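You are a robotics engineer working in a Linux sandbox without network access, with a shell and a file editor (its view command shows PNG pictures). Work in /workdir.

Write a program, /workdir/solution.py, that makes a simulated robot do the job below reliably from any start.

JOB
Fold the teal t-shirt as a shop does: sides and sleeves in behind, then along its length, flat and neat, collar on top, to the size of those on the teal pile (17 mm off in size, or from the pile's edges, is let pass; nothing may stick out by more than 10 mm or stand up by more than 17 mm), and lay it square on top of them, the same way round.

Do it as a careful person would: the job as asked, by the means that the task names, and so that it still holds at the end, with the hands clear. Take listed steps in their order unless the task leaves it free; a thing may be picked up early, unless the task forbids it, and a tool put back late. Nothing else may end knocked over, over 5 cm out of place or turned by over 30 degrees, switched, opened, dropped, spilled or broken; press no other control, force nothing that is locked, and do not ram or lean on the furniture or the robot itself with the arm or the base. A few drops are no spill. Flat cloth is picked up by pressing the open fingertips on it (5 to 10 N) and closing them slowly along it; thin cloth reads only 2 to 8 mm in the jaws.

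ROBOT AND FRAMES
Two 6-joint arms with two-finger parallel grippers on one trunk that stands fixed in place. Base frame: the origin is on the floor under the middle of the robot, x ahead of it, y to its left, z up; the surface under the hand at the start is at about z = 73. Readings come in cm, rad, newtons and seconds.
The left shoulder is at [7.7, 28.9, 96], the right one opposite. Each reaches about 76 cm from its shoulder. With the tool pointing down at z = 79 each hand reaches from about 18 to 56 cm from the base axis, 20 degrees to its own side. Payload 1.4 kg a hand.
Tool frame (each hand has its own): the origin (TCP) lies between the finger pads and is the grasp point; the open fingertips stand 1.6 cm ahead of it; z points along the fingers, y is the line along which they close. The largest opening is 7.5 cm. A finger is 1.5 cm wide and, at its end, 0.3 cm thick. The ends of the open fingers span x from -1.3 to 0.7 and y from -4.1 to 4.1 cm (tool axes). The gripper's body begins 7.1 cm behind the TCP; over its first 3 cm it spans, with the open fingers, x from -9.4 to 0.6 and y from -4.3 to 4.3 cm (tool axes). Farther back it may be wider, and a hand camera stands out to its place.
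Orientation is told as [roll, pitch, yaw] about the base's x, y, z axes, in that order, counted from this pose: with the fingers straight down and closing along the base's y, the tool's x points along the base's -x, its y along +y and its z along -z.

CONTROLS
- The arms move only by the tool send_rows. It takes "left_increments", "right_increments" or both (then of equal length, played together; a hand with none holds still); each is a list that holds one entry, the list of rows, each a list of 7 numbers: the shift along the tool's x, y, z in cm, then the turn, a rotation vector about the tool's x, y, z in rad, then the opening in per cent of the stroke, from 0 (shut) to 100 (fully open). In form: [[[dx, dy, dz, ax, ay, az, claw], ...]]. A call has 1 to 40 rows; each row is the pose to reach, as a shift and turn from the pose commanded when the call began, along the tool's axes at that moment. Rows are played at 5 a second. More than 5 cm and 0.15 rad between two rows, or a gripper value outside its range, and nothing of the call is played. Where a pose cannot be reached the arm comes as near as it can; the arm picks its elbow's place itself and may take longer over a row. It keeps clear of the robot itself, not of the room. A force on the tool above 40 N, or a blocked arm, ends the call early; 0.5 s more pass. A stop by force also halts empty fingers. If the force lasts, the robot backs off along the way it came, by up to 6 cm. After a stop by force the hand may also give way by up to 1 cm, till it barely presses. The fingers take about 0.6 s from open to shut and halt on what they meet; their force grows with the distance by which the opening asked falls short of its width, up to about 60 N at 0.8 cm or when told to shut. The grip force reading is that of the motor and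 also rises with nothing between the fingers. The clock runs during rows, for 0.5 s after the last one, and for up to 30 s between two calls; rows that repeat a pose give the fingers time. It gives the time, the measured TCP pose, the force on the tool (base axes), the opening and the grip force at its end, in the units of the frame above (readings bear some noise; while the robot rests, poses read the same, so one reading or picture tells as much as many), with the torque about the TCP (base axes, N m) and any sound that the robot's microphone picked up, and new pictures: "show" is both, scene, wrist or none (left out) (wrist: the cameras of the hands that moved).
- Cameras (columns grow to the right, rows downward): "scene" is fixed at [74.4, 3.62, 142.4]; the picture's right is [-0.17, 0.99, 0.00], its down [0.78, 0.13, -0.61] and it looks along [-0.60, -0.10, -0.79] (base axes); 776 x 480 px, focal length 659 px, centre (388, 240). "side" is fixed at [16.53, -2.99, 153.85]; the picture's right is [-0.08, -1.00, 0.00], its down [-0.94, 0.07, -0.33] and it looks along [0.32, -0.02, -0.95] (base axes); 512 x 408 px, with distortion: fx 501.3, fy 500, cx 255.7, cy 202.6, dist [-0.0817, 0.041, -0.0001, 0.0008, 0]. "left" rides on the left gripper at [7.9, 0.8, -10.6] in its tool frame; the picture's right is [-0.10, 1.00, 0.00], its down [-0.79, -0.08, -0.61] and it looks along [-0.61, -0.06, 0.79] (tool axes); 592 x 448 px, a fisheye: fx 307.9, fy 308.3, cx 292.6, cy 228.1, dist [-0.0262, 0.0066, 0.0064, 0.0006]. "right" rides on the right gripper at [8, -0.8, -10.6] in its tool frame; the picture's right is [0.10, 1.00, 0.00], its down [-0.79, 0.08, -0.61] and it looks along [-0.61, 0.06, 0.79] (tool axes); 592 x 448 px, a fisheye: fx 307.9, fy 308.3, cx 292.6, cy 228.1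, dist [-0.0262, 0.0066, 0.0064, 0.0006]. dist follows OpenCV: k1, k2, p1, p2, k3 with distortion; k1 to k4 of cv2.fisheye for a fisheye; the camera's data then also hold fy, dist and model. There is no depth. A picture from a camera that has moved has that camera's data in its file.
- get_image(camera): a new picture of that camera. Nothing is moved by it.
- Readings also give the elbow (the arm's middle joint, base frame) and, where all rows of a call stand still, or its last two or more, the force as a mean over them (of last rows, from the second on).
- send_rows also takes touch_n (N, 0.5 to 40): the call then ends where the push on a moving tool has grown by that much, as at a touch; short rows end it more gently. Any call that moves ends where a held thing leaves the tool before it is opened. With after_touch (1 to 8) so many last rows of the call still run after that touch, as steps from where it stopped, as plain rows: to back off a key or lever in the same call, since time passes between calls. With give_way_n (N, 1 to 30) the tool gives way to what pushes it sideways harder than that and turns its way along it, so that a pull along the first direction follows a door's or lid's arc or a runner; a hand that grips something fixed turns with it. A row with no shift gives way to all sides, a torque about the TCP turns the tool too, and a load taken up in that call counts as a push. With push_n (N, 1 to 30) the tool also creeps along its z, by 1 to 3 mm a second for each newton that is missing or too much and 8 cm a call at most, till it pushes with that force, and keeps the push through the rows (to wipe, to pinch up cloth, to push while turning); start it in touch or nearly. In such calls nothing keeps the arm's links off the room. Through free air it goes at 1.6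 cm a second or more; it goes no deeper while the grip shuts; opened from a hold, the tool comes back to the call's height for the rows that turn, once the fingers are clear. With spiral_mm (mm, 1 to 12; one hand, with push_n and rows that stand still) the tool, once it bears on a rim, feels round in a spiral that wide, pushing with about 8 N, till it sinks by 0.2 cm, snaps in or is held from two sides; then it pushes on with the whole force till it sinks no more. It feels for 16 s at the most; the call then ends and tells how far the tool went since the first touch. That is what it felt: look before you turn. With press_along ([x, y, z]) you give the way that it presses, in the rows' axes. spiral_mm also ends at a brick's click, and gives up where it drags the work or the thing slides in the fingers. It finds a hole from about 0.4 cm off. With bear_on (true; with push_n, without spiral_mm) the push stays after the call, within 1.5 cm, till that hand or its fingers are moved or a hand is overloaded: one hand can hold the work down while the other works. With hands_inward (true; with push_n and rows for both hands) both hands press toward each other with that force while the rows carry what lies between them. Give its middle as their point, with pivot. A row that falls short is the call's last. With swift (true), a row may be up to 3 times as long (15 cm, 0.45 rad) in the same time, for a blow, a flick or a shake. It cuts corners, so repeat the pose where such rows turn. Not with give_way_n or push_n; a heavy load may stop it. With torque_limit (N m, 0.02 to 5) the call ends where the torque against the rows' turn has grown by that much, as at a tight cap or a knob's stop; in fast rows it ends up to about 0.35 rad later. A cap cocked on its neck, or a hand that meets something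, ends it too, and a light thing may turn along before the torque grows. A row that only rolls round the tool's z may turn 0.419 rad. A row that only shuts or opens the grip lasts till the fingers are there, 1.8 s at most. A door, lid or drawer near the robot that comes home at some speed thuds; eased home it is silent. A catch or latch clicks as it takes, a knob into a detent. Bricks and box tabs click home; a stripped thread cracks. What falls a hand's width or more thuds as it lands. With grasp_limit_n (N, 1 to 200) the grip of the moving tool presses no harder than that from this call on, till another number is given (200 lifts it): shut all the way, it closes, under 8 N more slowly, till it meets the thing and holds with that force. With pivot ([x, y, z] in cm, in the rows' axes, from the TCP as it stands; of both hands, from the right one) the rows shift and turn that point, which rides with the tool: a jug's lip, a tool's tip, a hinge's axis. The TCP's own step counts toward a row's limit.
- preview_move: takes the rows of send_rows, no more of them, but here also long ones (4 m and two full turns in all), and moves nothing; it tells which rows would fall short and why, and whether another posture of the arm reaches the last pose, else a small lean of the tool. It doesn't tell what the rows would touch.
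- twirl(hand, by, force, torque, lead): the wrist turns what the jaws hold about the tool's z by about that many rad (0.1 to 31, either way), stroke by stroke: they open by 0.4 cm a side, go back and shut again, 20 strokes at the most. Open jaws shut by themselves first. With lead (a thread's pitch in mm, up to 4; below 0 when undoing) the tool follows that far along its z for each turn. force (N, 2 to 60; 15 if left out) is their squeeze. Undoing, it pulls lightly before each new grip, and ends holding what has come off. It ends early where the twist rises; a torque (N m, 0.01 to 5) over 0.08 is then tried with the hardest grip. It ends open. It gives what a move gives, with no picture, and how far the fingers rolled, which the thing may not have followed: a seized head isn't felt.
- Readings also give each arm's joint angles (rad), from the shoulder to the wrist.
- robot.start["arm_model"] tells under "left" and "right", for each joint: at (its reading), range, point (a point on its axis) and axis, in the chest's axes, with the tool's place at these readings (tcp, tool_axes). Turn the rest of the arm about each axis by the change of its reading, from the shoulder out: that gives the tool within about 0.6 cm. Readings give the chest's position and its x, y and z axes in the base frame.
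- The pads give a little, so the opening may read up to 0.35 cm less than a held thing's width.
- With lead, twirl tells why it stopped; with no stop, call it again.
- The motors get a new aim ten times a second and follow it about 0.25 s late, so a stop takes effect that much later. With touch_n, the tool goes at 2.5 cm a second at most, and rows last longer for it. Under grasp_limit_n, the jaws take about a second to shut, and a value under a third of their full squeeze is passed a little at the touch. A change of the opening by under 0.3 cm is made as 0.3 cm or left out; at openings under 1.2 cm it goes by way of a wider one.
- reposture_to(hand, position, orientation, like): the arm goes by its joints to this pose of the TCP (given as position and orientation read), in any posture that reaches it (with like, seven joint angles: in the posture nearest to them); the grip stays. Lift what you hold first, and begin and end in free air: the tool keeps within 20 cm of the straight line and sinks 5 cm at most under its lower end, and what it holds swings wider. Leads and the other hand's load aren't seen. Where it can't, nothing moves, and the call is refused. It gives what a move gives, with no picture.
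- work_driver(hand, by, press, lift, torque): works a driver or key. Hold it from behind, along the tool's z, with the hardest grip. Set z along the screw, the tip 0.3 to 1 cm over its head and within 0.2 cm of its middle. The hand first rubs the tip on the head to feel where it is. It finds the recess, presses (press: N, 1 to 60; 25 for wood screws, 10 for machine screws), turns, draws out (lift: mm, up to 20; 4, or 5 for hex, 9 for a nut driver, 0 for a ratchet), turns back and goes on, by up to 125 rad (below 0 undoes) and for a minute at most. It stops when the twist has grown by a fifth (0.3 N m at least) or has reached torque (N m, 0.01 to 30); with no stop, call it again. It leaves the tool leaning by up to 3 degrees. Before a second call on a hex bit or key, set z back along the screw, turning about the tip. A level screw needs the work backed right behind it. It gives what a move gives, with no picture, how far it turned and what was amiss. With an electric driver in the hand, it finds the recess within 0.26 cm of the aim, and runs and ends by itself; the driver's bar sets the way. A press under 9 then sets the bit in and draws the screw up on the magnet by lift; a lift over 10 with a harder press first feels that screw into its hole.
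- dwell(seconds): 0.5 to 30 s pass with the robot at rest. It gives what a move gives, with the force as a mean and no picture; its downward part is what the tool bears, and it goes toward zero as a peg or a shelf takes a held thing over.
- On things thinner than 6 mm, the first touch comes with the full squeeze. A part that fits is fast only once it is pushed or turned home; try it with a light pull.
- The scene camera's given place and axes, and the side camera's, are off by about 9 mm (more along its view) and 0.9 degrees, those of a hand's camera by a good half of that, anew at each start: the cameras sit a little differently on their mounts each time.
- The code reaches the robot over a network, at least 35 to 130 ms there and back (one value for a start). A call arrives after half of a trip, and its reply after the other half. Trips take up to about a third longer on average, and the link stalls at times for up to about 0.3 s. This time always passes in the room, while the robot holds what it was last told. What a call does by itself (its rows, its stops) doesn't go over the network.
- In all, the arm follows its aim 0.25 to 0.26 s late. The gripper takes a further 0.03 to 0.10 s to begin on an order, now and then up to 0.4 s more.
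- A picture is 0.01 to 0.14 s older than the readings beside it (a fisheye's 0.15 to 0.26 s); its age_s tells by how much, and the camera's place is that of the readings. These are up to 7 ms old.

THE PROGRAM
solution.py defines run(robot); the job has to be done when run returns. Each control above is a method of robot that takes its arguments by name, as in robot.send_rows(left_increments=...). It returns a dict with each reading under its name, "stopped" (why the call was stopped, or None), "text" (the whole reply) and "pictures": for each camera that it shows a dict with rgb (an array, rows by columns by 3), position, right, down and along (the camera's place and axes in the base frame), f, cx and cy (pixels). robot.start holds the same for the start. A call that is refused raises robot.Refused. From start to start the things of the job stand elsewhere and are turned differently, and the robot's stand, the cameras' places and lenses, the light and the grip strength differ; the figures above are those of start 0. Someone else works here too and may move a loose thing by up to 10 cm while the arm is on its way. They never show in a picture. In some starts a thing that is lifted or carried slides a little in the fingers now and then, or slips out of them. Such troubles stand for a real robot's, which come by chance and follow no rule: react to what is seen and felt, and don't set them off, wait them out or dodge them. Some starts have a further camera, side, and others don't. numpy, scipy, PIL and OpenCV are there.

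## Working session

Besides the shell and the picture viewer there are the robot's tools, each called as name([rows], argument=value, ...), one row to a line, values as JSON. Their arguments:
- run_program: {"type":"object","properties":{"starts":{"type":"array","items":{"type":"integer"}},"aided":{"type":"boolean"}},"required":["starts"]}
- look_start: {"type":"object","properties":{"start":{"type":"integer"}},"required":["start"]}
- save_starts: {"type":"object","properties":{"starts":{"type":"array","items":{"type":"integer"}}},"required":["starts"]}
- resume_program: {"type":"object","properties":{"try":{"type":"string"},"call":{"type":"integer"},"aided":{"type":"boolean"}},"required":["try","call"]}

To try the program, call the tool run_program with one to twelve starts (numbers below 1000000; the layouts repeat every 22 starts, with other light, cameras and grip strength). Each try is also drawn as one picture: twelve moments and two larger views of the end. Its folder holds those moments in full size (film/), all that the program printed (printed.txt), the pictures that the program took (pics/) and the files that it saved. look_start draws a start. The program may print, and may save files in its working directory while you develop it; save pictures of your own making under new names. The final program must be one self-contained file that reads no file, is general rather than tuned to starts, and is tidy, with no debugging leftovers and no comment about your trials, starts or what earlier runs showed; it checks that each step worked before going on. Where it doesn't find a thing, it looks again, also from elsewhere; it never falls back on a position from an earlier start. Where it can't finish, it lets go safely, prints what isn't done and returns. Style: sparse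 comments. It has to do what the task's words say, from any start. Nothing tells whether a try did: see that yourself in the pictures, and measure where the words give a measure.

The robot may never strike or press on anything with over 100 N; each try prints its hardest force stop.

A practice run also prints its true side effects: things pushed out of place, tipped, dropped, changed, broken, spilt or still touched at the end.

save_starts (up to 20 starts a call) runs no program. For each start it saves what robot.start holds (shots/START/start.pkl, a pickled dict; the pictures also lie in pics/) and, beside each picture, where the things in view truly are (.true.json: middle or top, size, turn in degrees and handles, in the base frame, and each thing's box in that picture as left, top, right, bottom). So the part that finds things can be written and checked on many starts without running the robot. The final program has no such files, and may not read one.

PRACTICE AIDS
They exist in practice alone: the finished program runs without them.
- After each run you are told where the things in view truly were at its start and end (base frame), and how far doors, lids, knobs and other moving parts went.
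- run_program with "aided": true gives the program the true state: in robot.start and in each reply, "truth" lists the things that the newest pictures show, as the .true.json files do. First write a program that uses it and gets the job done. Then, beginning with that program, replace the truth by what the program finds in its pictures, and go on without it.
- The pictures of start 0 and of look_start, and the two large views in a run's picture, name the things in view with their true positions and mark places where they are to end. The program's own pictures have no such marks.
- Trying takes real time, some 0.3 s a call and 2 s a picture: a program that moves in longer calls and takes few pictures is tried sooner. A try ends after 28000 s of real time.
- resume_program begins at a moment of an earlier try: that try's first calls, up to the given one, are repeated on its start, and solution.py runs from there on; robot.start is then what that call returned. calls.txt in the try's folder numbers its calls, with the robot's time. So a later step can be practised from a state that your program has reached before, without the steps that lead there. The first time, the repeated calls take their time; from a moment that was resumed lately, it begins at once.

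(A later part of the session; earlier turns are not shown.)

run_program(starts=[128,292,319,296,323,330,333,337,342,343,347,350], aided=true)

```text
start 128: the program ran to its end; ended at 213 s after 80 calls; force stops 0; side effects: none; picture: runs/049_start128/film.png
truly, at the start (base frame, cm): teal t-shirt middle [42.9, 5.2, 73.2], its own corners (two of the hem, then the upper outer ends) [[17.8, -8.3, 73.2], [22.1, 24.7, 73.2], [57.5, 28.8, 73.3], [51.0, -21.3, 73.3]], the middle of its top edge [63.0, 2.6, 73.2], 100% lying open; folded teal t-shirt middle [43.5, 47.5, 76.1], turned -119.0 degrees; folded teal t-shirt middle [43.8, 46.8, 74.0], turned -122.0 degrees
truly, at the end (base frame, cm): teal t-shirt middle [43.2, 47.3, 78.3], its own corners (two of the hem, then the upper outer ends) [[51.4, 45.4, 78.1], [48.9, 40.7, 78.0], [49.0, 48.5, 78.5], [46.1, 47.8, 77.7]], the middle of its top edge [53.0, 41.6, 77.3], 29% lying open; folded teal t-shirt middle [43.5, 47.6, 76.1], turned -119.0 degrees; folded teal t-shirt middle [43.8, 46.8, 74.0], turned -122.0 degrees
The shirt is folded and lies on the pile.

start 292: the program ran to its end; ended at 251 s after 96 calls; force stops 0; side effects: none; picture: runs/049_start292/film.png
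truly, at the start (base frame, cm): teal t-shirt middle [50.6, 0.9, 73.2], its own corners (two of the hem, then the upper outer ends) [[25.8, -13.2, 73.2], [29.3, 19.9, 73.2], [64.7, 24.8, 73.3], [59.4, -25.4, 73.3]], the middle of its top edge [70.8, -1.2, 73.2], 100% lying open; folded teal t-shirt middle [46.9, 41.3, 76.1], turned -78.0 degrees; folded teal t-shirt middle [48.3, 41.4, 74.0], turned -80.0 degrees
truly, at the end (base frame, cm): teal t-shirt middle [44.0, 41.6, 78.3], its own corners (two of the hem, then the upper outer ends) [[52.5, 45.9, 78.1], [53.7, 40.7, 78.7], [45.5, 46.7, 78.6], [41.7, 43.8, 78.4]], the middle of its top edge [55.1, 43.6, 77.3], 28% lying open; folded teal t-shirt middle [46.9, 41.4, 76.1], turned -77.0 degrees; folded teal t-shirt middle [48.3, 41.4, 74.0], turned -80.0 degrees
The shirt is folded and lies on the pile.

start 319: the program ran to its end; ended at 195 s after 74 calls; force stops 0; side effects: none; picture: runs/049_start319/film.png
truly, at the start (base frame, cm): teal t-shirt middle [51.4, -2.6, 73.2], its own corners (two of the hem, then the upper outer ends) [[30.0, -21.4, 73.2], [26.8, 11.7, 73.2], [60.4, 23.6, 73.3], [65.3, -26.7, 73.3]], the middle of its top edge [71.6, -0.7, 73.2], 100% lying open; folded teal t-shirt middle [53.2, 46.5, 76.1], turned -75.0 degrees; folded teal t-shirt middle [54.5, 46.7, 74.0], turned -78.0 degrees
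truly, at the end (base frame, cm): teal t-shirt middle [51.3, 47.6, 78.3], its own corners (two of the hem, then the upper outer ends) [[57.4, 54.5, 78.2], [58.9, 49.3, 78.4], [55.5, 49.0, 77.6], [46.9, 50.0, 78.1]], the middle of its top edge [62.8, 51.7, 77.3], 30% lying open; folded teal t-shirt middle [53.0, 46.8, 76.1], turned -73.0 degrees; folded teal t-shirt middle [54.5, 46.7, 74.0], turned -78.0 degrees
Not done: the shirt lies on the pile, but an edge is 23 mm off

start 296: the program ran to its end; ended at 212 s after 78 calls; force stops 0; side effects: none; picture: runs/049_start296/film.png
truly, at the start (base frame, cm): teal t-shirt middle [42.4, 9.3, 73.2], its own corners (two of the hem, then the upper outer ends) [[16.7, -3.1, 73.2], [22.5, 29.7, 73.2], [58.1, 32.2, 73.3], [49.4, -17.5, 73.3]], the middle of its top edge [62.4, 5.8, 73.2], 100% lying open; folded teal t-shirt middle [40.6, 59.8, 76.1], turned -88.0 degrees; folded teal t-shirt middle [41.7, 59.1, 74.0], turned -91.0 degrees
truly, at the end (base frame, cm): teal t-shirt middle [39.4, 59.6, 78.4], its own corners (two of the hem, then the upper outer ends) [[46.9, 59.6, 78.1], [47.5, 57.8, 77.9], [43.6, 64.7, 78.9], [37.2, 59.2, 77.9]], the middle of its top edge [51.5, 60.1, 77.3], 27% lying open
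The shirt is folded and lies on the pile.

start 323: the program ran to its end; ended at 235 s after 89 calls; force stops 0; side effects: none; picture: runs/049_start323/film.png
truly, at the start (base frame, cm): teal t-shirt middle [43.4, -6.4, 73.2], its own corners (two of the hem, then the upper outer ends) [[19.3, -21.6, 73.2], [21.3, 11.6, 73.2], [56.5, 18.0, 73.3], [53.3, -32.3, 73.3]], the middle of its top edge [63.7, -7.7, 73.2], 100% lying open
truly, at the end (base frame, cm): teal t-shirt middle [46.2, 42.9, 78.3], its own corners (two of the hem, then the upper outer ends) [[54.4, 45.2, 78.4], [55.0, 42.2, 78.3], [49.0, 47.5, 78.8], [45.3, 46.6, 78.1]], the middle of its top edge [57.5, 45.2, 77.3], 28% lying open; folded teal t-shirt middle [49.0, 42.6, 76.1], turned -80.0 degrees; folded teal t-shirt middle [50.4, 42.5, 74.0], turned -84.0 degrees
The shirt is folded and lies on the pile.

start 330: the program ran to its end; ended at 195 s after 71 calls; force stops 0; side effects: none; picture: runs/049_start330/film.png
truly, at the start (base frame, cm): teal t-shirt middle [48.6, -5.9, 73.2], its own corners (two of the hem, then the upper outer ends) [[23.1, -18.7, 73.2], [28.3, 14.2, 73.2], [63.9, 17.2, 73.3], [56.0, -32.6, 73.3]], the middle of its top edge [68.6, -9.1, 73.2], 100% lying open; folded teal t-shirt middle [43.7, 36.8, 76.1], turned -108.0 degrees; folded teal t-shirt middle [44.3, 35.9, 74.0], turned -111.0 degrees
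truly, at the end (base frame, cm): teal t-shirt middle [42.6, 37.5, 78.3], its own corners (two of the hem, then the upper outer ends) [[51.3, 37.0, 78.1], [51.1, 33.3, 78.2], [45.9, 40.3, 78.8], [42.7, 39.1, 77.9]], the middle of its top edge [53.6, 34.1, 77.5], 28% lying open; folded teal t-shirt middle [43.7, 36.9, 76.1], turned -108.0 degrees; folded teal t-shirt middle [44.3, 35.9, 74.0], turned -111.0 degrees
The shirt is folded and lies on the pile.

start 333: the program ran to its end; ended at 207 s after 74 calls; force stops 0; side effects: none; picture: runs/049_start333/film.png
truly, at the start (base frame, cm): teal t-shirt middle [46.7, -8.5, 73.2], its own corners (two of the hem, then the upper outer ends) [[31.1, -32.4, 73.2], [19.0, -1.4, 73.2], [48.2, 19.2, 73.3], [66.5, -27.8, 73.3]], the middle of its top edge [65.6, -1.1, 73.2], 100% lying open; folded teal t-shirt middle [32.0, 32.0, 76.1], turned -82.0 degrees; folded teal t-shirt middle [33.3, 31.8, 74.0], turned -85.0 degrees
truly, at the end (base frame, cm): teal t-shirt middle [29.9, 32.7, 78.4], its own corners (two of the hem, then the upper outer ends) [[38.3, 36.1, 78.2], [38.1, 34.4, 78.1], [32.3, 37.0, 78.9], [30.1, 30.5, 78.0]], the middle of its top edge [41.0, 34.2, 77.3], 27% lying open; folded teal t-shirt middle [32.0, 32.0, 76.1], turned -82.0 degrees; folded teal t-shirt middle [33.3, 31.8, 74.0], turned -85.0 degrees
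The shirt is folded and lies on the pile.

start 337: the program ran to its end; ended at 208 s after 72 calls; force stops 0; side effects: none; picture: runs/049_start337/film.png
truly, at the start (base frame, cm): teal t-shirt middle [55.1, 2.7, 73.2], its own corners (two of the hem, then the upper outer ends) [[32.5, -14.7, 73.2], [31.4, 18.6, 73.2], [65.8, 28.3, 73.3], [67.4, -22.1, 73.3]], the middle of its top edge [75.4, 3.4, 73.2], 100% lying open; folded teal t-shirt middle [48.6, 40.3, 76.1], turned -72.0 degrees; folded teal t-shirt middle [49.9, 40.2, 74.0], turned -75.0 degrees
truly, at the end (base frame, cm): teal t-shirt middle [47.3, 41.0, 78.4], its own corners (two of the hem, then the upper outer ends) [[54.0, 44.3, 78.2], [55.4, 42.6, 78.0], [48.9, 46.9, 78.7], [46.8, 42.1, 78.3]], the middle of its top edge [58.3, 45.2, 77.8], 29% lying open; folded teal t-shirt middle [48.5, 40.3, 76.1], turned -72.0 degrees; folded teal t-shirt middle [49.9, 40.2, 74.0], turned -75.0 degrees
The shirt is folded and lies on the pile.

start 342: the program ran to its end; ended at 199 s after 74 calls; force stops 0; side effects: none; picture: runs/049_start342/film.png
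truly, at the start (base frame, cm): teal t-shirt middle [53.3, 9.3, 73.2], its own corners (two of the hem, then the upper outer ends) [[29.0, -5.6, 73.2], [31.5, 27.6, 73.2], [66.7, 33.6, 73.3], [62.9, -16.8, 73.3]], the middle of its top edge [73.5, 7.7, 73.2], 100% lying open; folded teal t-shirt middle [50.8, 46.6, 76.1], turned -71.0 degrees; folded teal t-shirt middle [52.1, 46.5, 74.0], turned -73.0 degrees
truly, at the end (base frame, cm): teal t-shirt middle [48.6, 47.8, 78.4], its own corners (two of the hem, then the upper outer ends) [[55.4, 52.5, 78.4], [55.3, 51.7, 78.0], [49.4, 53.1, 78.7], [46.5, 47.0, 77.7]], the middle of its top edge [58.5, 53.7, 77.3], 27% lying open; folded teal t-shirt middle [50.7, 46.8, 76.1], turned -69.0 degrees; folded teal t-shirt middle [52.1, 46.5, 74.0], turned -73.0 degrees
Not done: the shirt lies on the pile, but an edge is 24 mm off

start 343: the program ran to its end; ended at 211 s after 72 calls; force stops 0; side effects: none; picture: runs/049_start343/film.png
truly, at the start (base frame, cm): teal t-shirt middle [46.5, 0.6, 73.2], its own corners (two of the hem, then the upper outer ends) [[25.5, -18.7, 73.2], [21.5, 14.4, 73.2], [54.9, 27.0, 73.3], [60.9, -23.1, 73.3]], the middle of its top edge [66.6, 3.0, 73.2], 100% lying open; folded teal t-shirt middle [44.0, 42.0, 76.1], turned -63.0 degrees; folded teal t-shirt middle [45.2, 41.4, 74.0], turned -65.0 degrees
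truly, at the end (base frame, cm): teal t-shirt middle [41.8, 41.4, 78.4], its own corners (two of the hem, then the upper outer ends) [[49.0, 45.5, 78.1], [50.9, 43.3, 78.0], [42.6, 45.4, 79.2], [38.2, 42.7, 78.0]], the middle of its top edge [51.0, 47.6, 77.3], 28% lying open; folded teal t-shirt middle [44.0, 42.0, 76.1], turned -63.0 degrees; folded teal t-shirt middle [45.2, 41.4, 74.0], turned -65.0 degrees
The shirt is folded and lies on the pile.

start 347: the program ran to its end; ended at 193 s after 71 calls; force stops 0; side effects: none; picture: runs/049_start347/film.png
truly, at the start (base frame, cm): teal t-shirt middle [46.2, 11.1, 73.2], its own corners (two of the hem, then the upper outer ends) [[26.1, -9.1, 73.2], [20.6, 23.7, 73.2], [53.4, 37.9, 73.3], [61.7, -11.9, 73.3]], the middle of its top edge [66.2, 14.4, 73.2], 100% lying open; folded teal t-shirt middle [41.5, 55.5, 76.1], turned -111.0 degrees; folded teal t-shirt middle [42.1, 54.8, 74.0], turned -114.0 degrees
truly, at the end (base frame, cm): teal t-shirt middle [41.8, 55.5, 78.4], its own corners (two of the hem, then the upper outer ends) [[49.4, 54.3, 78.2], [48.3, 52.9, 78.1], [48.3, 59.3, 78.7], [40.0, 59.6, 78.0]], the middle of its top edge [52.6, 51.1, 76.1], 26% lying open; folded teal t-shirt middle [41.5, 55.5, 76.1], turned -111.0 degrees; folded teal t-shirt middle [42.1, 54.8, 74.0], turned -114.0 degrees
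The shirt is folded and lies on the pile.

start 350: the program ran to its end; ended at 213 s after 80 calls; force stops 0; side effects: none; picture: runs/049_start350/film.png
truly, at the start (base frame, cm): teal t-shirt middle [51.7, -2.0, 73.2], its own corners (two of the hem, then the upper outer ends) [[30.6, -21.2, 73.2], [26.8, 11.9, 73.2], [60.3, 24.3, 73.3], [65.9, -25.8, 73.3]], the middle of its top edge [71.9, 0.2, 73.2], 100% lying open; folded teal t-shirt middle [37.5, 42.2, 76.1], turned -71.0 degrees; folded teal t-shirt middle [38.8, 42.1, 74.0], turned -73.0 degrees
truly, at the end (base frame, cm): teal t-shirt middle [35.5, 42.0, 78.3], its own corners (two of the hem, then the upper outer ends) [[41.6, 46.2, 78.0], [43.8, 43.0, 78.1], [36.7, 46.6, 78.7], [37.6, 42.6, 77.6]], the middle of its top edge [47.2, 45.4, 77.3], 30% lying open; folded teal t-shirt middle [37.5, 42.3, 76.1], turned -71.0 degrees; folded teal t-shirt middle [38.8, 42.1, 74.0], turned -73.0 degrees
The shirt is folded and lies on the pile.
```

```bash
cd /workdir; python3 dev/t38.py 049; python3 dev/t63.py 049; for d in runs/049_*; do echo $d; grep -E "^(GRIP|PLACED|REL|TUG|SETBACK)" $d/log.txt | cut -c1-220; done
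```

```text
049_128 before [ 10.  -24.4] -28(-28 -27) after [1.4 0.7] yaw 7.3 (side 7.1 end 7.5) corner [-9.9  8. ] pile [-0.   0.1] 0.0 P [44. 48.] 331 bulge 5.0
049_292 before [  7.4 -27.3] -29(-29 -29) after [-0.6  2.2] yaw 11.6 (side 11.4 end 11.7) corner [-12.    8.5] pile [0.  0.1] 1.0 P [47. 41.] 12 bulge 5.0
049_296 before [  9.  -25.9] 50(51 50) after [-0.3 -0.3] yaw -1.3 (side -1.7 end -0.5) corner [-10.9   8. ] pile [0. 0.] 0.0 P [41. 60.] 2 bulge 5.0
049_319 before [  3.6 -27.6] 53(55 51) after [-0.9  1. ] yaw 3.5 (side 2.0 end 5.5) corner [-12.6   8.7] pile [-0.1  0.3] 2.0 P [53. 46.] 15 bulge 5.0
049_323 before [  6.8 -28.1] -30(-31 -29) after [-0.4  2.1] yaw 9.3 (side 8.7 end 10.0) corner [-11.9   8.5] pile [-0.1  0.1] 1.0 P [49. 42.] 9 bulge 5.0
049_330 before [ 10.6 -26.2] -34(-34 -33) after [-0.7  0.3] yaw 4.1 (side 3.3 end 5.1) corner [-11.5   8.3] pile [-0.   0.1] 0.0 P [44. 37.] 342 bulge 5.0
049_333 before [ 10.8 -25.1] -31(-32 -29) after [-1.2  0.7] yaw 2.2 (side 1.0 end 3.9) corner [-11.8   8.5] pile [0. 0.] 0.0 P [32. 32.] 8 bulge 5.0
049_337 before [  4.7 -26.9] -31(-31 -32) after [-0.4  0.8] yaw 7.3 (side 6.8 end 8.0) corner [-11.9   7.8] pile [-0.1  0. ] 0.0 P [49. 40.] 18 bulge 5.0
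049_342 before [  4.8 -26.2] -34(-35 -33) after [-0.9  1.9] yaw 9.0 (side 7.8 end 10.8) corner [-12.8   8.3] pile [-0.   0.2] 2.0 P [51. 47.] 19 bulge 5.0
049_343 before [  8.9 -25.5] -33(-34 -32) after [-1.8  0.8] yaw 7.0 (side 6.2 end 8.0) corner [-12.5   8.3] pile [0. 0.] 0.0 P [44. 42.] 27 bulge 5.0
049_347 before [ 10.  -27.2] -30(-30 -28) after [ 1.1 -0.2] yaw 0.1 (side 0.1 end 0.2) corner [-9.7  7.7] pile [0. 0.] 0.0 P [42. 56.] 339 bulge 5.0
049_350 before [  9.4 -26.3] -29(-29 -28) after [-0.1  1.1] yaw 8.3 (side 8.1 end 8.6) corner [-11.4   8.5] pile [0.  0.1] 1.0 P [38. 42.] 19 bulge 5.0
049_128   -0.1   0.5 | fold  -4.0   0.2 | beside  -4.0   0.4 | towed  -2.8  -0.8 | end  -3.2  -0.9
049_292    0.8   0.8 | fold  -3.4   0.7 | beside  -3.1   0.2 | towed  -2.7  -0.6 | end  -2.0   0.1
049_296    0.3  -0.2 | fold  -5.1   0.1 | beside  -5.0  -0.4 | towed  -4.5  -0.7 | end  -4.4  -0.7
049_319   -0.9  -0.7 | fold  -5.3   2.3 | beside  -5.1   2.3 | towed  -4.3   1.5 | end  -4.3   1.5
049_323   -0.7   0.1 | fold  -4.0  -0.9 | beside  -3.7  -1.0 | towed  -3.3  -1.8 | end  -3.0  -1.8
049_330   -1.0   0.2 | fold  -4.0   0.2 | beside  -3.8   0.1 | towed  -2.6  -1.0 | end  -2.6  -1.0
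049_333   -0.5  -0.1 | fold  -3.5   1.5 | beside  -3.2   1.2 | towed  -2.7   1.0 | end  -2.6   1.0
049_337    0.0   0.6 | fold  -4.9  -0.2 | beside  -3.6  -0.1 | towed  -4.1  -0.9 | end  -4.0  -1.0
049_342   -0.8  -0.8 | fold  -4.3   1.1 | beside  -3.7   1.1 | towed  -3.6   0.2 | end  -3.5   0.2
049_343    1.0   0.2 | fold  -3.7   0.1 | beside  -3.3  -0.2 | towed  -2.8  -1.3 | end  -2.7  -1.2
049_347   -0.7  -0.6 | fold  -5.2   1.2 | beside  -5.7   0.8 | towed  -4.4   0.8 | end  -4.4   0.8
049_350   -0.0   0.8 | fold  -5.1   0.2 | beside  -4.8   0.2 | towed  -4.6  -0.4 | end  -4.5  -0.3
[-0.23  0.08 -4.37  0.54 -4.08  0.4  -3.53 -0.34 -3.44 -0.27] [0.65 0.54 0.67 0.84 0.82 0.84 0.77 0.95 0.83 0.95]
change slide -0.14728171310082086 0.22511175289613006 tow -0.7353062932855593 0.34233107577026034
runs/049_start128
GRIP [ 11.33 -25.87] -28.1 w [18.3, 19.1, 19.3]
PLACED tow [1.72 0.34] 4.6 edges [-1.09  0.03  2.34  1.65]
REL centre [1.1, 0.4, 1.1] corners [[-9.9, 7.9, 1.8], [-8.3, -9.3, 1.0], [13.5, -7.0, 2.1], [10.4, 10.9, 1.1]] neck [12.0, 1.3, -0.9] hem [[8.9, 3.4, 0.9], [9.6, -1.7, 0.7]] top 3.0
TUG -1 [[-6.7, -6.8], [-8.1, -6.7], [-9.4, -6.5]]
PLACED tug [ 1.02 -0.49] -0.9 edges [-0.69  1.11  1.35 -0.14]
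REL centre [-0.1, -0.4, 1.1] corners [[-10.2, 8.2, 1.8], [-10.0, -9.0, 1.2], [11.2, -9.2, 2.5], [10.4, 8.9, 1.6]] neck [11.2, -0.6, 0.1] hem [[8.0, 1.9, 0.9], [8.2, -3.4, 0.8]] top 3.1
PLACED pat [ 1.   -0.58] -0.7 edges [-0.67  1.24  1.39 -0.22]
REL centre [-0.1, -0.4, 1.1] corners [[-10.1, 8.3, 1.6], [-10.4, -8.6, 0.3], [11.1, -9.4, 2.5], [10.4, 8.9, 1.5]] neck [11.2, -0.6, 0.1] hem [[8.0, 1.9, 0.9], [8.1, -3.4, 0.8]] top 2.9
runs/049_start292
GRIP [  7.55 -26.87] -31.0 w [17.8, 19.2, 18.0]
PLACED tow [0.64 1.67] 6.7 edges [ 0.51 -0.77  2.06  2.46]
REL centre [-1.0, 2.0, 1.2] corners [[7.6, 12.4, 0.1], [-11.9, 8.6, 2.1], [-9.3, -8.1, 1.9], [11.4, -4.6, 2.0]] neck [10.7, 3.5, 0.1] hem [[7.7, 4.8, 0.9], [8.4, 0.3, 1.3]] top 3.1
TUG -1 [[-7.3, -5.1], [-8.3, -5.5], [-9.4, -5.9]]
PLACED tug [-0.41  1.12] 3.8 edges [ 1.19 -0.83  0.54  2.04]
REL centre [-1.9, 1.4, 1.2] corners [[7.5, 11.3, 1.2], [-12.3, 8.7, 1.8], [-10.7, -7.9, 1.2], [9.6, -6.3, 2.4]] neck [9.5, 1.8, 0.1] hem [[7.1, 3.9, 0.9], [7.5, -0.9, 1.3]] top 3.1
TUG -1 [[-8.7, -6.0], [-9.4, -6.1], [-10.1, -6.3]]
PLACED tug [-1.23  0.62] 2.7 edges [ 1.61 -0.19 -0.78  1.35]
REL centre [-2.8, 0.8, 1.1] corners [[7.1, 10.0, 1.6], [-12.7, 8.6, 1.6], [-12.2, -8.2, 1.0], [8.1, -7.8, 2.5]] neck [8.5, 0.3, 0.1] hem [[6.5, 3.1, 0.9], [6.5, -2.2, 1.5]] top 3.0
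PLACED pat [-1.32  0.87] 2.4 edges [ 1.66 -0.41 -0.98  1.58]
REL centre [-2.8, 0.8, 1.1] corners [[7.2, 10.0, 1.6], [-12.7, 8.7, 1.2], [-12.2, -8.2, 0.8], [8.1, -7.9, 2.5]] neck [8.5, 0.3, 0.1] hem [[6.5, 3.1, 0.9], [6.5, -2.2, 1.5]] top 2.9
runs/049_start296
GRIP [ 10.17 -26.57] -40.8 w [17.4, 17.8, 16.2]
PLACED tow [-0.05 -0.16] -2.3 edges [ 0.66 -0.17  0.57 -0.59]
REL centre [-1.2, -0.2, 1.3] corners [[10.5, 7.1, 0.7], [-10.9, 8.0, 1.2], [-11.4, -8.0, 1.2], [10.6, -8.5, 1.3]] neck [11.0, -0.1, 0.1] hem [[6.3, -0.4, 0.9], [6.8, -2.2, 0.7]] top 3.5
PLACED pat [ 0.15 -0.09] -2.6 edges [ 0.62 -0.21  0.98 -0.41]
REL centre [-1.2, -0.2, 1.2] corners [[10.5, 7.2, 0.7], [-10.9, 8.0, 1.1], [-11.5, -7.8, 1.1], [10.5, -8.6, 1.1]] neck [10.9, -0.1, 0.1] hem [[6.3, -0.4, 0.9], [6.8, -2.2, 0.7]] top 3.2
runs/049_start319
GRIP [  4.25 -28.28] -38.3 w [17.6, 19.9, 18.1]
PLACED tow [-0.    0.96] 2.1 edges [ 1.42 -0.55  1.14  1.72]
REL centre [-1.4, 1.3, 1.1] corners [[9.6, 9.8, 0.5], [-12.2, 8.7, 1.3], [-10.9, -7.5, 1.6], [10.4, -8.5, 1.6]] neck [10.8, 1.8, 0.1] hem [[6.5, 6.1, 1.0], [6.4, 0.7, 1.2]] top 3.2
PLACED pat [0.21 1.31] 3.3 edges [ 1.26 -0.98  1.64  2.34]
REL centre [-1.4, 1.3, 1.1] corners [[9.5, 9.9, 0.6], [-12.2, 8.7, 1.4], [-11.0, -7.3, 1.1], [10.4, -8.5, 1.5]] neck [10.8, 1.8, 0.1] hem [[6.5, 6.1, 1.0], [6.4, 0.7, 1.2]] top 3.0
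SETBACK Impasse('the shirt lies on the pile, but an edge is 23 mm off')
runs/049_start323
GRIP [  7.37 -27.91] -31.0 w [17.3, 19.0, 18.3]
PLACED tow [0.41 1.72] 6.7 edges [ 0.37 -0.74  1.69  2.7 ]
REL centre [-0.8, 1.9, 1.2] corners [[8.4, 12.0, -0.1], [-11.7, 8.6, 2.1], [-9.6, -7.4, 0.8], [11.7, -5.3, 2.1]] neck [10.8, 3.7, 0.1] hem [[7.4, 3.7, 1.0], [8.0, 0.8, 1.2]] top 3.3
TUG -1 [[-8.2, -5.0], [-9.3, -5.5], [-10.4, -5.9]]
PLACED tug [-0.22  1.43] 5.2 edges [ 1.22 -0.95  0.97  2.41]
REL centre [-1.6, 1.2, 1.2] corners [[8.2, 11.0, 0.6], [-12.1, 8.4, 2.0], [-10.9, -7.8, 1.4], [10.3, -6.7, 2.1]] neck [10.0, 2.5, 0.1] hem [[6.8, 2.8, 1.1], [7.1, -0.3, 1.2]] top 3.3
TUG -1 [[-9.0, -5.6], [-9.9, -5.5], [-10.9, -5.5]]
PLACED tug [-1.23  0.98] 1.0 edges [ 1.69 -0.78 -0.59  1.36]
REL centre [-2.7, 0.8, 1.2] corners [[7.9, 9.9, 0.8], [-12.7, 8.8, 1.8], [-12.7, -7.2, 1.2], [8.4, -8.1, 2.1]] neck [8.9, 1.1, 0.1] hem [[5.8, 1.6, 1.2], [5.8, -1.4, 1.1]] top 3.4
PLACED pat [-1.34  1.03] 0.7 edges [ 1.85 -0.8  -0.75  1.35]
REL centre [-2.7, 0.8, 1.1] corners [[7.9, 9.8, 0.7], [-12.6, 8.9, 1.4], [-12.9, -7.3, 1.0], [8.4, -8.1, 2.1]] neck [8.8, 1.1, 0.1] hem [[5.8, 1.6, 1.2], [5.8, -1.4, 1.1]] top 3.2
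runs/049_start330
GRIP [ 11.51 -26.89] -33.6 w [18.0, 19.0, 18.0]
PLACED tow [0.15 0.23] 2.3 edges [0.33 0.03 0.98 0.53]
REL centre [-1.2, 0.2, 1.2] corners [[-11.5, 8.2, 1.7], [-10.5, -9.0, 0.6], [10.7, -8.0, 2.4], [8.5, 9.6, 1.0]] neck [10.3, 0.4, 0.4] hem [[7.2, 2.4, 0.9], [8.2, -1.1, 1.0]] top 3.2
PLACED pat [0.07 0.3 ] 2.4 edges [0.5  0.04 0.89 0.76]
REL centre [-1.2, 0.2, 1.1] corners [[-11.5, 8.2, 1.5], [-10.5, -9.0, 0.2], [10.6, -8.1, 2.3], [8.5, 9.6, 1.0]] neck [10.3, 0.4, 0.3] hem [[7.2, 2.4, 0.9], [8.2, -1.1, 1.0]] top 3.1
runs/049_start333
GRIP [ 11.62 -26.3 ] -31.5 w [17.3, 18.3, 18.0]
PLACED tow [-0.49  0.54] 0.2 edges [ 0.61 -0.72 -0.54  0.58]
REL centre [-2.0, 1.0, 1.3] corners [[8.4, 9.3, 1.2], [-11.8, 8.5, 2.1], [-11.0, -7.5, 0.0], [9.7, -7.6, 1.8]] neck [9.3, 1.0, 0.1] hem [[6.8, 3.2, 1.0], [6.4, 1.5, 0.9]] top 3.4
PLACED pat [-0.57  0.71] 0.4 edges [ 0.64 -0.89 -0.56  0.7 ]
REL centre [-2.0, 1.0, 1.2] corners [[8.4, 9.3, 1.3], [-12.0, 8.6, 1.8], [-11.2, -7.4, 1.0], [9.7, -7.8, 1.6]] neck [9.2, 0.9, 0.1] hem [[6.8, 3.2, 1.0], [6.4, 1.5, 0.9]] top 3.2
runs/049_start337
GRIP [  6.09 -27.02] -32.3 w [18.1, 19.0, 17.7]
PLACED tow [0.36 0.91] 3.3 edges [ 0.24 -0.53  1.4   1.15]
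REL centre [-0.9, 1.0, 1.2] corners [[8.8, 10.9, 0.4], [-11.8, 7.7, 1.6], [-9.9, -8.8, 0.5], [11.7, -7.0, 0.7]] neck [10.9, 1.6, 0.6] hem [[6.5, 2.1, 1.0], [7.3, 0.1, 0.8]] top 3.4
PLACED pat [0.31 1.42] 3.8 edges [ 0.36 -1.04  1.36  1.74]
REL centre [-0.9, 1.0, 1.2] corners [[8.8, 11.0, 0.3], [-11.8, 7.7, 1.4], [-10.0, -8.6, 0.3], [11.7, -7.0, 0.6]] neck [10.8, 1.6, 0.6] hem [[6.5, 2.1, 1.0], [7.3, 0.1, 0.8]] top 3.1
runs/049_start342
GRIP [  5.88 -27.08] -34.4 w [17.2, 17.5, 17.4]
PLACED tow [0.02 1.5 ] 7.2 edges [ 1.48 -0.76  1.17  1.87]
REL centre [-1.6, 1.7, 1.3] corners [[8.5, 10.4, 0.8], [-12.5, 8.5, 1.6], [-9.9, -7.3, 2.3], [10.7, -4.8, 0.4]] neck [9.8, 3.6, 0.1] hem [[6.4, 3.6, 1.3], [6.1, 2.9, 0.8]] top 3.4
PLACED pat [0.12 1.87] 7.7 edges [ 1.52 -1.13  1.38  2.4 ]
REL centre [-1.6, 1.7, 1.2] corners [[8.5, 10.4, 0.9], [-12.5, 8.4, 1.6], [-9.9, -7.3, 2.2], [10.7, -4.8, 0.4]] neck [9.8, 3.6, 0.1] hem [[6.4, 3.6, 1.2], [6.1, 2.9, 0.8]] top 3.2
SETBACK Impasse('the shirt lies on the pile, but an edge is 24 mm off')
runs/049_start343
GRIP [  9.37 -26.83] -35.4 w [18.4, 19.3, 18.5]
PLACED tow [-1.02  0.45] 3.6 edges [ 1.53 -0.33 -0.73  0.83]
REL centre [-2.3, 0.5, 1.3] corners [[6.6, 10.7, 0.4], [-12.5, 8.3, 1.4], [-11.0, -8.8, 1.7], [9.9, -6.8, 2.2]] neck [8.8, 1.9, 0.1] hem [[6.0, 0.8, 0.8], [6.6, -1.9, 0.9]] top 3.5
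PLACED pat [-0.79  0.87] 3.5 edges [ 1.27 -0.64 -0.27  1.33]
REL centre [-2.2, 0.5, 1.2] corners [[6.7, 10.6, 0.3], [-12.6, 8.3, 1.3], [-11.0, -8.9, 1.4], [9.8, -7.1, 2.0]] neck [8.8, 1.8, 0.1] hem [[6.0, 0.8, 0.9], [6.7, -2.0, 0.8]] top 3.3
runs/049_start347
GRIP [ 11.1  -27.48] -27.3 w [16.6, 16.6, 17.1]
PLACED tow [ 0.57 -0.13] -0.0 edges [ 0.12 -0.65  1.4  -0.92]
REL centre [0.3, 0.1, 1.3] corners [[-9.7, 7.7, 1.3], [-9.5, -8.1, 0.6], [11.8, -8.1, 0.1], [11.9, 7.8, 0.7]] neck [11.9, -0.1, -1.0] hem [[7.8, 1.7, 1.0], [7.3, 0.0, 1.1]] top 3.3
PLACED pat [ 0.45 -0.06] -0.5 edges [ 0.25 -0.73  1.28 -0.95]
REL centre [0.3, 0.1, 1.2] corners [[-9.8, 7.8, 1.3], [-9.5, -7.8, 0.3], [11.7, -8.2, -0.1], [11.9, 7.8, 0.7]] neck [11.9, -0.1, -1.1] hem [[7.8, 1.7, 1.0], [7.3, 0.0, 0.9]] top 3.3
runs/049_start350
GRIP [ 10.4  -27.07] -29.0 w [18.4, 19.6, 18.8]
PLACED tow [0.65 1.  ] 6.3 edges [ 0.38 -0.28  1.69  2.33]
REL centre [-0.9, 0.8, 1.2] corners [[8.5, 11.5, 0.3], [-11.2, 8.6, 0.8], [-9.8, -9.1, 0.9], [11.9, -6.9, 0.8]] neck [11.3, 1.3, 0.1] hem [[6.1, 3.2, 0.8], [7.4, -0.2, 0.9]] top 3.3
TUG -1 [[-8.4, -6.4], [-9.6, -6.3], [-10.8, -6.2]]
PLACED tug [-0.38  0.35] 1.3 edges [0.9  0.54 0.31 1.34]
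REL centre [-2.0, 0.4, 1.2] corners [[8.4, 10.4, 1.0], [-11.9, 8.5, 1.6], [-11.6, -8.5, 0.8], [9.8, -8.6, 0.8]] neck [10.3, -0.3, 0.1] hem [[5.2, 2.3, 0.8], [6.2, -1.3, 0.9]] top 3.1
PLACED pat [-0.39  0.7 ] 1.3 edges [0.98 0.18 0.27 1.67]
REL centre [-2.0, 0.4, 1.1] corners [[8.4, 10.4, 0.9], [-11.9, 8.4, 1.4], [-11.7, -8.5, 0.6], [9.8, -8.7, 0.8]] neck [10.2, -0.2, 0.1] hem [[5.1, 2.4, 0.8], [6.2, -1.4, 0.9]] top 3.0
```

```bash
cd /workdir; python3 dev/t37.py 049 -1; cat dev/t37.py; cat dev/t38.py
```

```text
049_128 79 ag 0.93 mid [ 0.78 -0.58] yaw -0.7 | true [ 1.58 -0.41] vc -0.2 yaw -0.1 | L [8.44 9.17 9.23] R [ -9.36 -10.25 -10.69] near [-10.63 -11.25 -10.42] neck 11.2 11.2
049_292 95 ag 0.95 mid [-1.32  0.87] yaw 2.4 | true [-1.08  0.85] vc 0.6 yaw 2.2 | L [ 8.83 11.03 10.7 ] R [-8.38 -9.04 -8.42] near [-13.09 -13.11 -12.28] neck 8.9 8.5
049_296 77 ag 0.93 mid [ 0.15 -0.09] yaw -2.6 | true [ 0.49 -0.16] vc -0.3 yaw -2.1 | L [8.8  9.04 8.17] R [-7.98 -9.12 -9.24] near [-11.51 -12.07 -11.71] neck 10.8 10.9
049_319 71 ag 0.92 mid [0.21 1.3 ] yaw 3.4 | true [0.31 1.26] vc 0.7 yaw -0.1 | L [ 9.27 10.98 11.79] R [-8.03 -8.47 -8.09] near [-12.71 -12.07 -11.19] neck 10.9 10.8
049_323 88 ag 0.92 mid [-1.34  1.03] yaw 0.7 | true [-1.01  0.78] vc 0.8 yaw 0.0 | L [ 9.85 10.8  10.78] R [-8.15 -8.65 -8.59] near [-13.06 -13.3  -13.18] neck 9.0 8.8
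049_330 70 ag 0.94 mid [0.07 0.3 ] yaw 2.4 | true [0.47 0.23] vc 0.2 yaw 3.2 | L [ 8.52  9.98 10.21] R [-8.86 -9.49 -8.78] near [-11.95 -11.69 -10.59] neck 10.3 10.3
049_333 73 ag 0.95 mid [-0.57  0.71] yaw 0.4 | true [-0.28  0.99] vc 0.7 yaw 0.5 | L [ 8.73 10.15  9.85] R [-7.71 -8.47 -8.56] near [-12.09 -11.94 -11.2 ] neck 9.2 9.2
049_337 71 ag 0.91 mid [0.3  1.42] yaw 3.8 | true [0.78 1.04] vc 0.8 yaw 6.9 | L [ 9.4  11.19 11.17] R [-8.41 -8.16 -7.39] near [-12.05 -11.71 -11.09] neck 10.8 10.8
049_342 71 ag 0.89 mid [0.12 1.85] yaw 8.0 | true [0.1  1.69] vc 1.7 yaw 6.0 | L [ 8.73 11.14 11.85] R [-7.67 -8.32 -5.06] near [-12.97 -11.76 -11.07] neck 10.3 9.8
049_343 71 ag 0.96 mid [-0.79  0.87] yaw 3.5 | true [-0.53  0.46] vc 0.7 yaw 5.6 | L [ 8.92 10.44 10.78] R [-8.58 -8.81 -7.99] near [-12.72 -12.37 -11.08] neck 9.2 8.8
049_347 70 ag 0.93 mid [ 0.3  -0.05] yaw -0.5 | true [1.98 0.11] vc -0.1 yaw -0.6 | L [7.95 8.5  8.4 ] R [-7.88 -8.56 -8.72] near [-11.   -12.   -11.39] neck 11.0 11.9
049_350 79 ag 0.96 mid [-0.39  0.7 ] yaw 1.3 | true [-0.29  0.37] vc 0.4 yaw 2.5 | L [ 9.35 10.71 11.12] R [-8.27 -9.63 -9.07] near [-12.15 -12.43 -11.84] neck 10.1 10.2
exec(open('/workdir/dev/off.py').read())
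ims=[]; idx=[int(x) for x in sys.argv[2].split(',')]
for run in sum((runs(r) for r in sys.argv[1].split(',')),[]):
    T=open(path(run)+'/log.txt').read(); tw=[int(n) for n in re.findall(r'^#(\d+) (?:tow|draw)',T,re.M)]
    if not tw: continue
    hs=[n for n in calls(run,'hover') if n>tw[0]]
    for i in idx:
        if i>=len(hs) or -i>len(hs): continue
        n=hs[i]; J=at(run,n); t=DBG['truth']['teal t-shirt']; Q=true_pile(); P=J.pile; v=J.views[0]
        top=find_print(v,P.at(0,0,PACKET_HEIGHT),14,45)
        if not top: print(run,n,'no print'); continue
        s=Outline('packet',top.at(-CENTRE,0,-PACKET_HEIGHT)).fit([v],(30,15,8,4,3),(0.01,0.03)); M=s.middle(); C=P.local(s.frame(*s.corners.T))
        c=Q.local(np.array(t['corners'])); cr=c[c[:,0]<0]; sh=c[c[:,0]>0]; yaw=np.degrees(np.arctan2(sh[:,1].mean()-cr[:,1].mean(),20.4))
        print(run,n,'ag %.2f'%v.agreement,'mid',P.local(M.o),'yaw %.1f'%np.degrees(M.yaw-P.yaw),'| true',(Q.local(np.array(t['centre']))+[1.7,0]),'vc %.1f yaw %.1f'%(c[:,1].mean(),yaw),'| L',C[1:4,1],'R',C[:-4:-1,1],'near',C[[1,0,-1],0],'neck %.1f'%P.local(s.neck())[0],'%.1f'%Q.local(np.array(t['neck']))[0])
        im,f=ortho(v,P,(-16,16),(-14,14),1.,12); cv2.putText(im,run+f" #{n} {t['top_z']-77.2:.1f}",(4,14),0,0.5,(0,255,255),1)
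        cv2.rectangle(im,f(11.45,9.45),f(-11.45,-9.45),(0,255,255),1); cv2.polylines(im,[np.array([f(*x) for x in C])],True,(255,0,255),1)
        for x in c: cv2.circle(im,f(*x),3,(0,0,255),-1)
        ims.append(im)
sheet(ims,4)
exec(open('/workdir/dev/off.py').read())
import ast
NOM=np.array([(-11.2,8.8),(-11.2,-8.8),(8.9,-9.2),(8.9,9.2)])
def rigid(c,neck=None):
    c=np.array(c)[:,:2]; m=c.mean(0); d=c-m
    best=None
    a=np.arctan2(d[:,1],d[:,0]); o=np.argsort(a)  # -135,-45,45,135
    d=d[o]; n=np.array([(-10,-9),(10,-9),(10,9),(-10,9.)])
    th=np.arctan2((n[:,0]*d[:,1]-n[:,1]*d[:,0]).sum(),(n*d).sum())
    side=np.degrees(np.arctan2((d[1]+d[2]-d[0]-d[3])[1],(d[1]+d[2]-d[0]-d[3])[0])); e=d[2]+d[3]-d[0]-d[1]; end=np.degrees(np.arctan2(-e[0],e[1]))
    return m,np.degrees(th),side,end,c[o]
for run in sum((runs(r) for r in sys.argv[1].split(',')),[]):
    T=open(path(run)+'/log.txt').read(); tw=[int(n) for n in re.findall(r'^#(\d+) (?:tow|draw)',T,re.M)]
    if not tw: continue
    hs=calls(run,'hover'); b=[n for n in hs if n<tw[0]][-1]; a=[n for n in hs if n>tw[0]]
    if not a: continue
    J=at(run,b); Q=true_pile(); t=DBG['truth']['teal t-shirt']; m0,th0,s0,e0,c0=rigid(Q.local(np.array(t['corners'])))
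    J=at(run,a[0]); Q1=true_pile(); t=DBG['truth']['teal t-shirt']; m,th,s,e,c=rigid(Q.local(np.array(t['corners'])))
    w=re.search(r'^WAY 1 (.*)',T,re.M); tune=re.search(r'^TUNE.*',T,re.M)
    print(run,'before',m0.round(1),'%.0f(%.0f %.0f)'%(th0,s0,e0),'after',m.round(1),'yaw %.1f (side %.1f end %.1f)'%(th,s,e),'corner',c[3].round(1),'pile',Q.local(Q1.o).round(1),'%.1f'%np.degrees(Q1.yaw-Q.yaw),'P',Q.o[:2].round(0),round(np.degrees(Q.yaw)%360), 'bulge %.1f'%(ast.literal_eval(w.group(1))[3][0]/0.3) if w else '')
```

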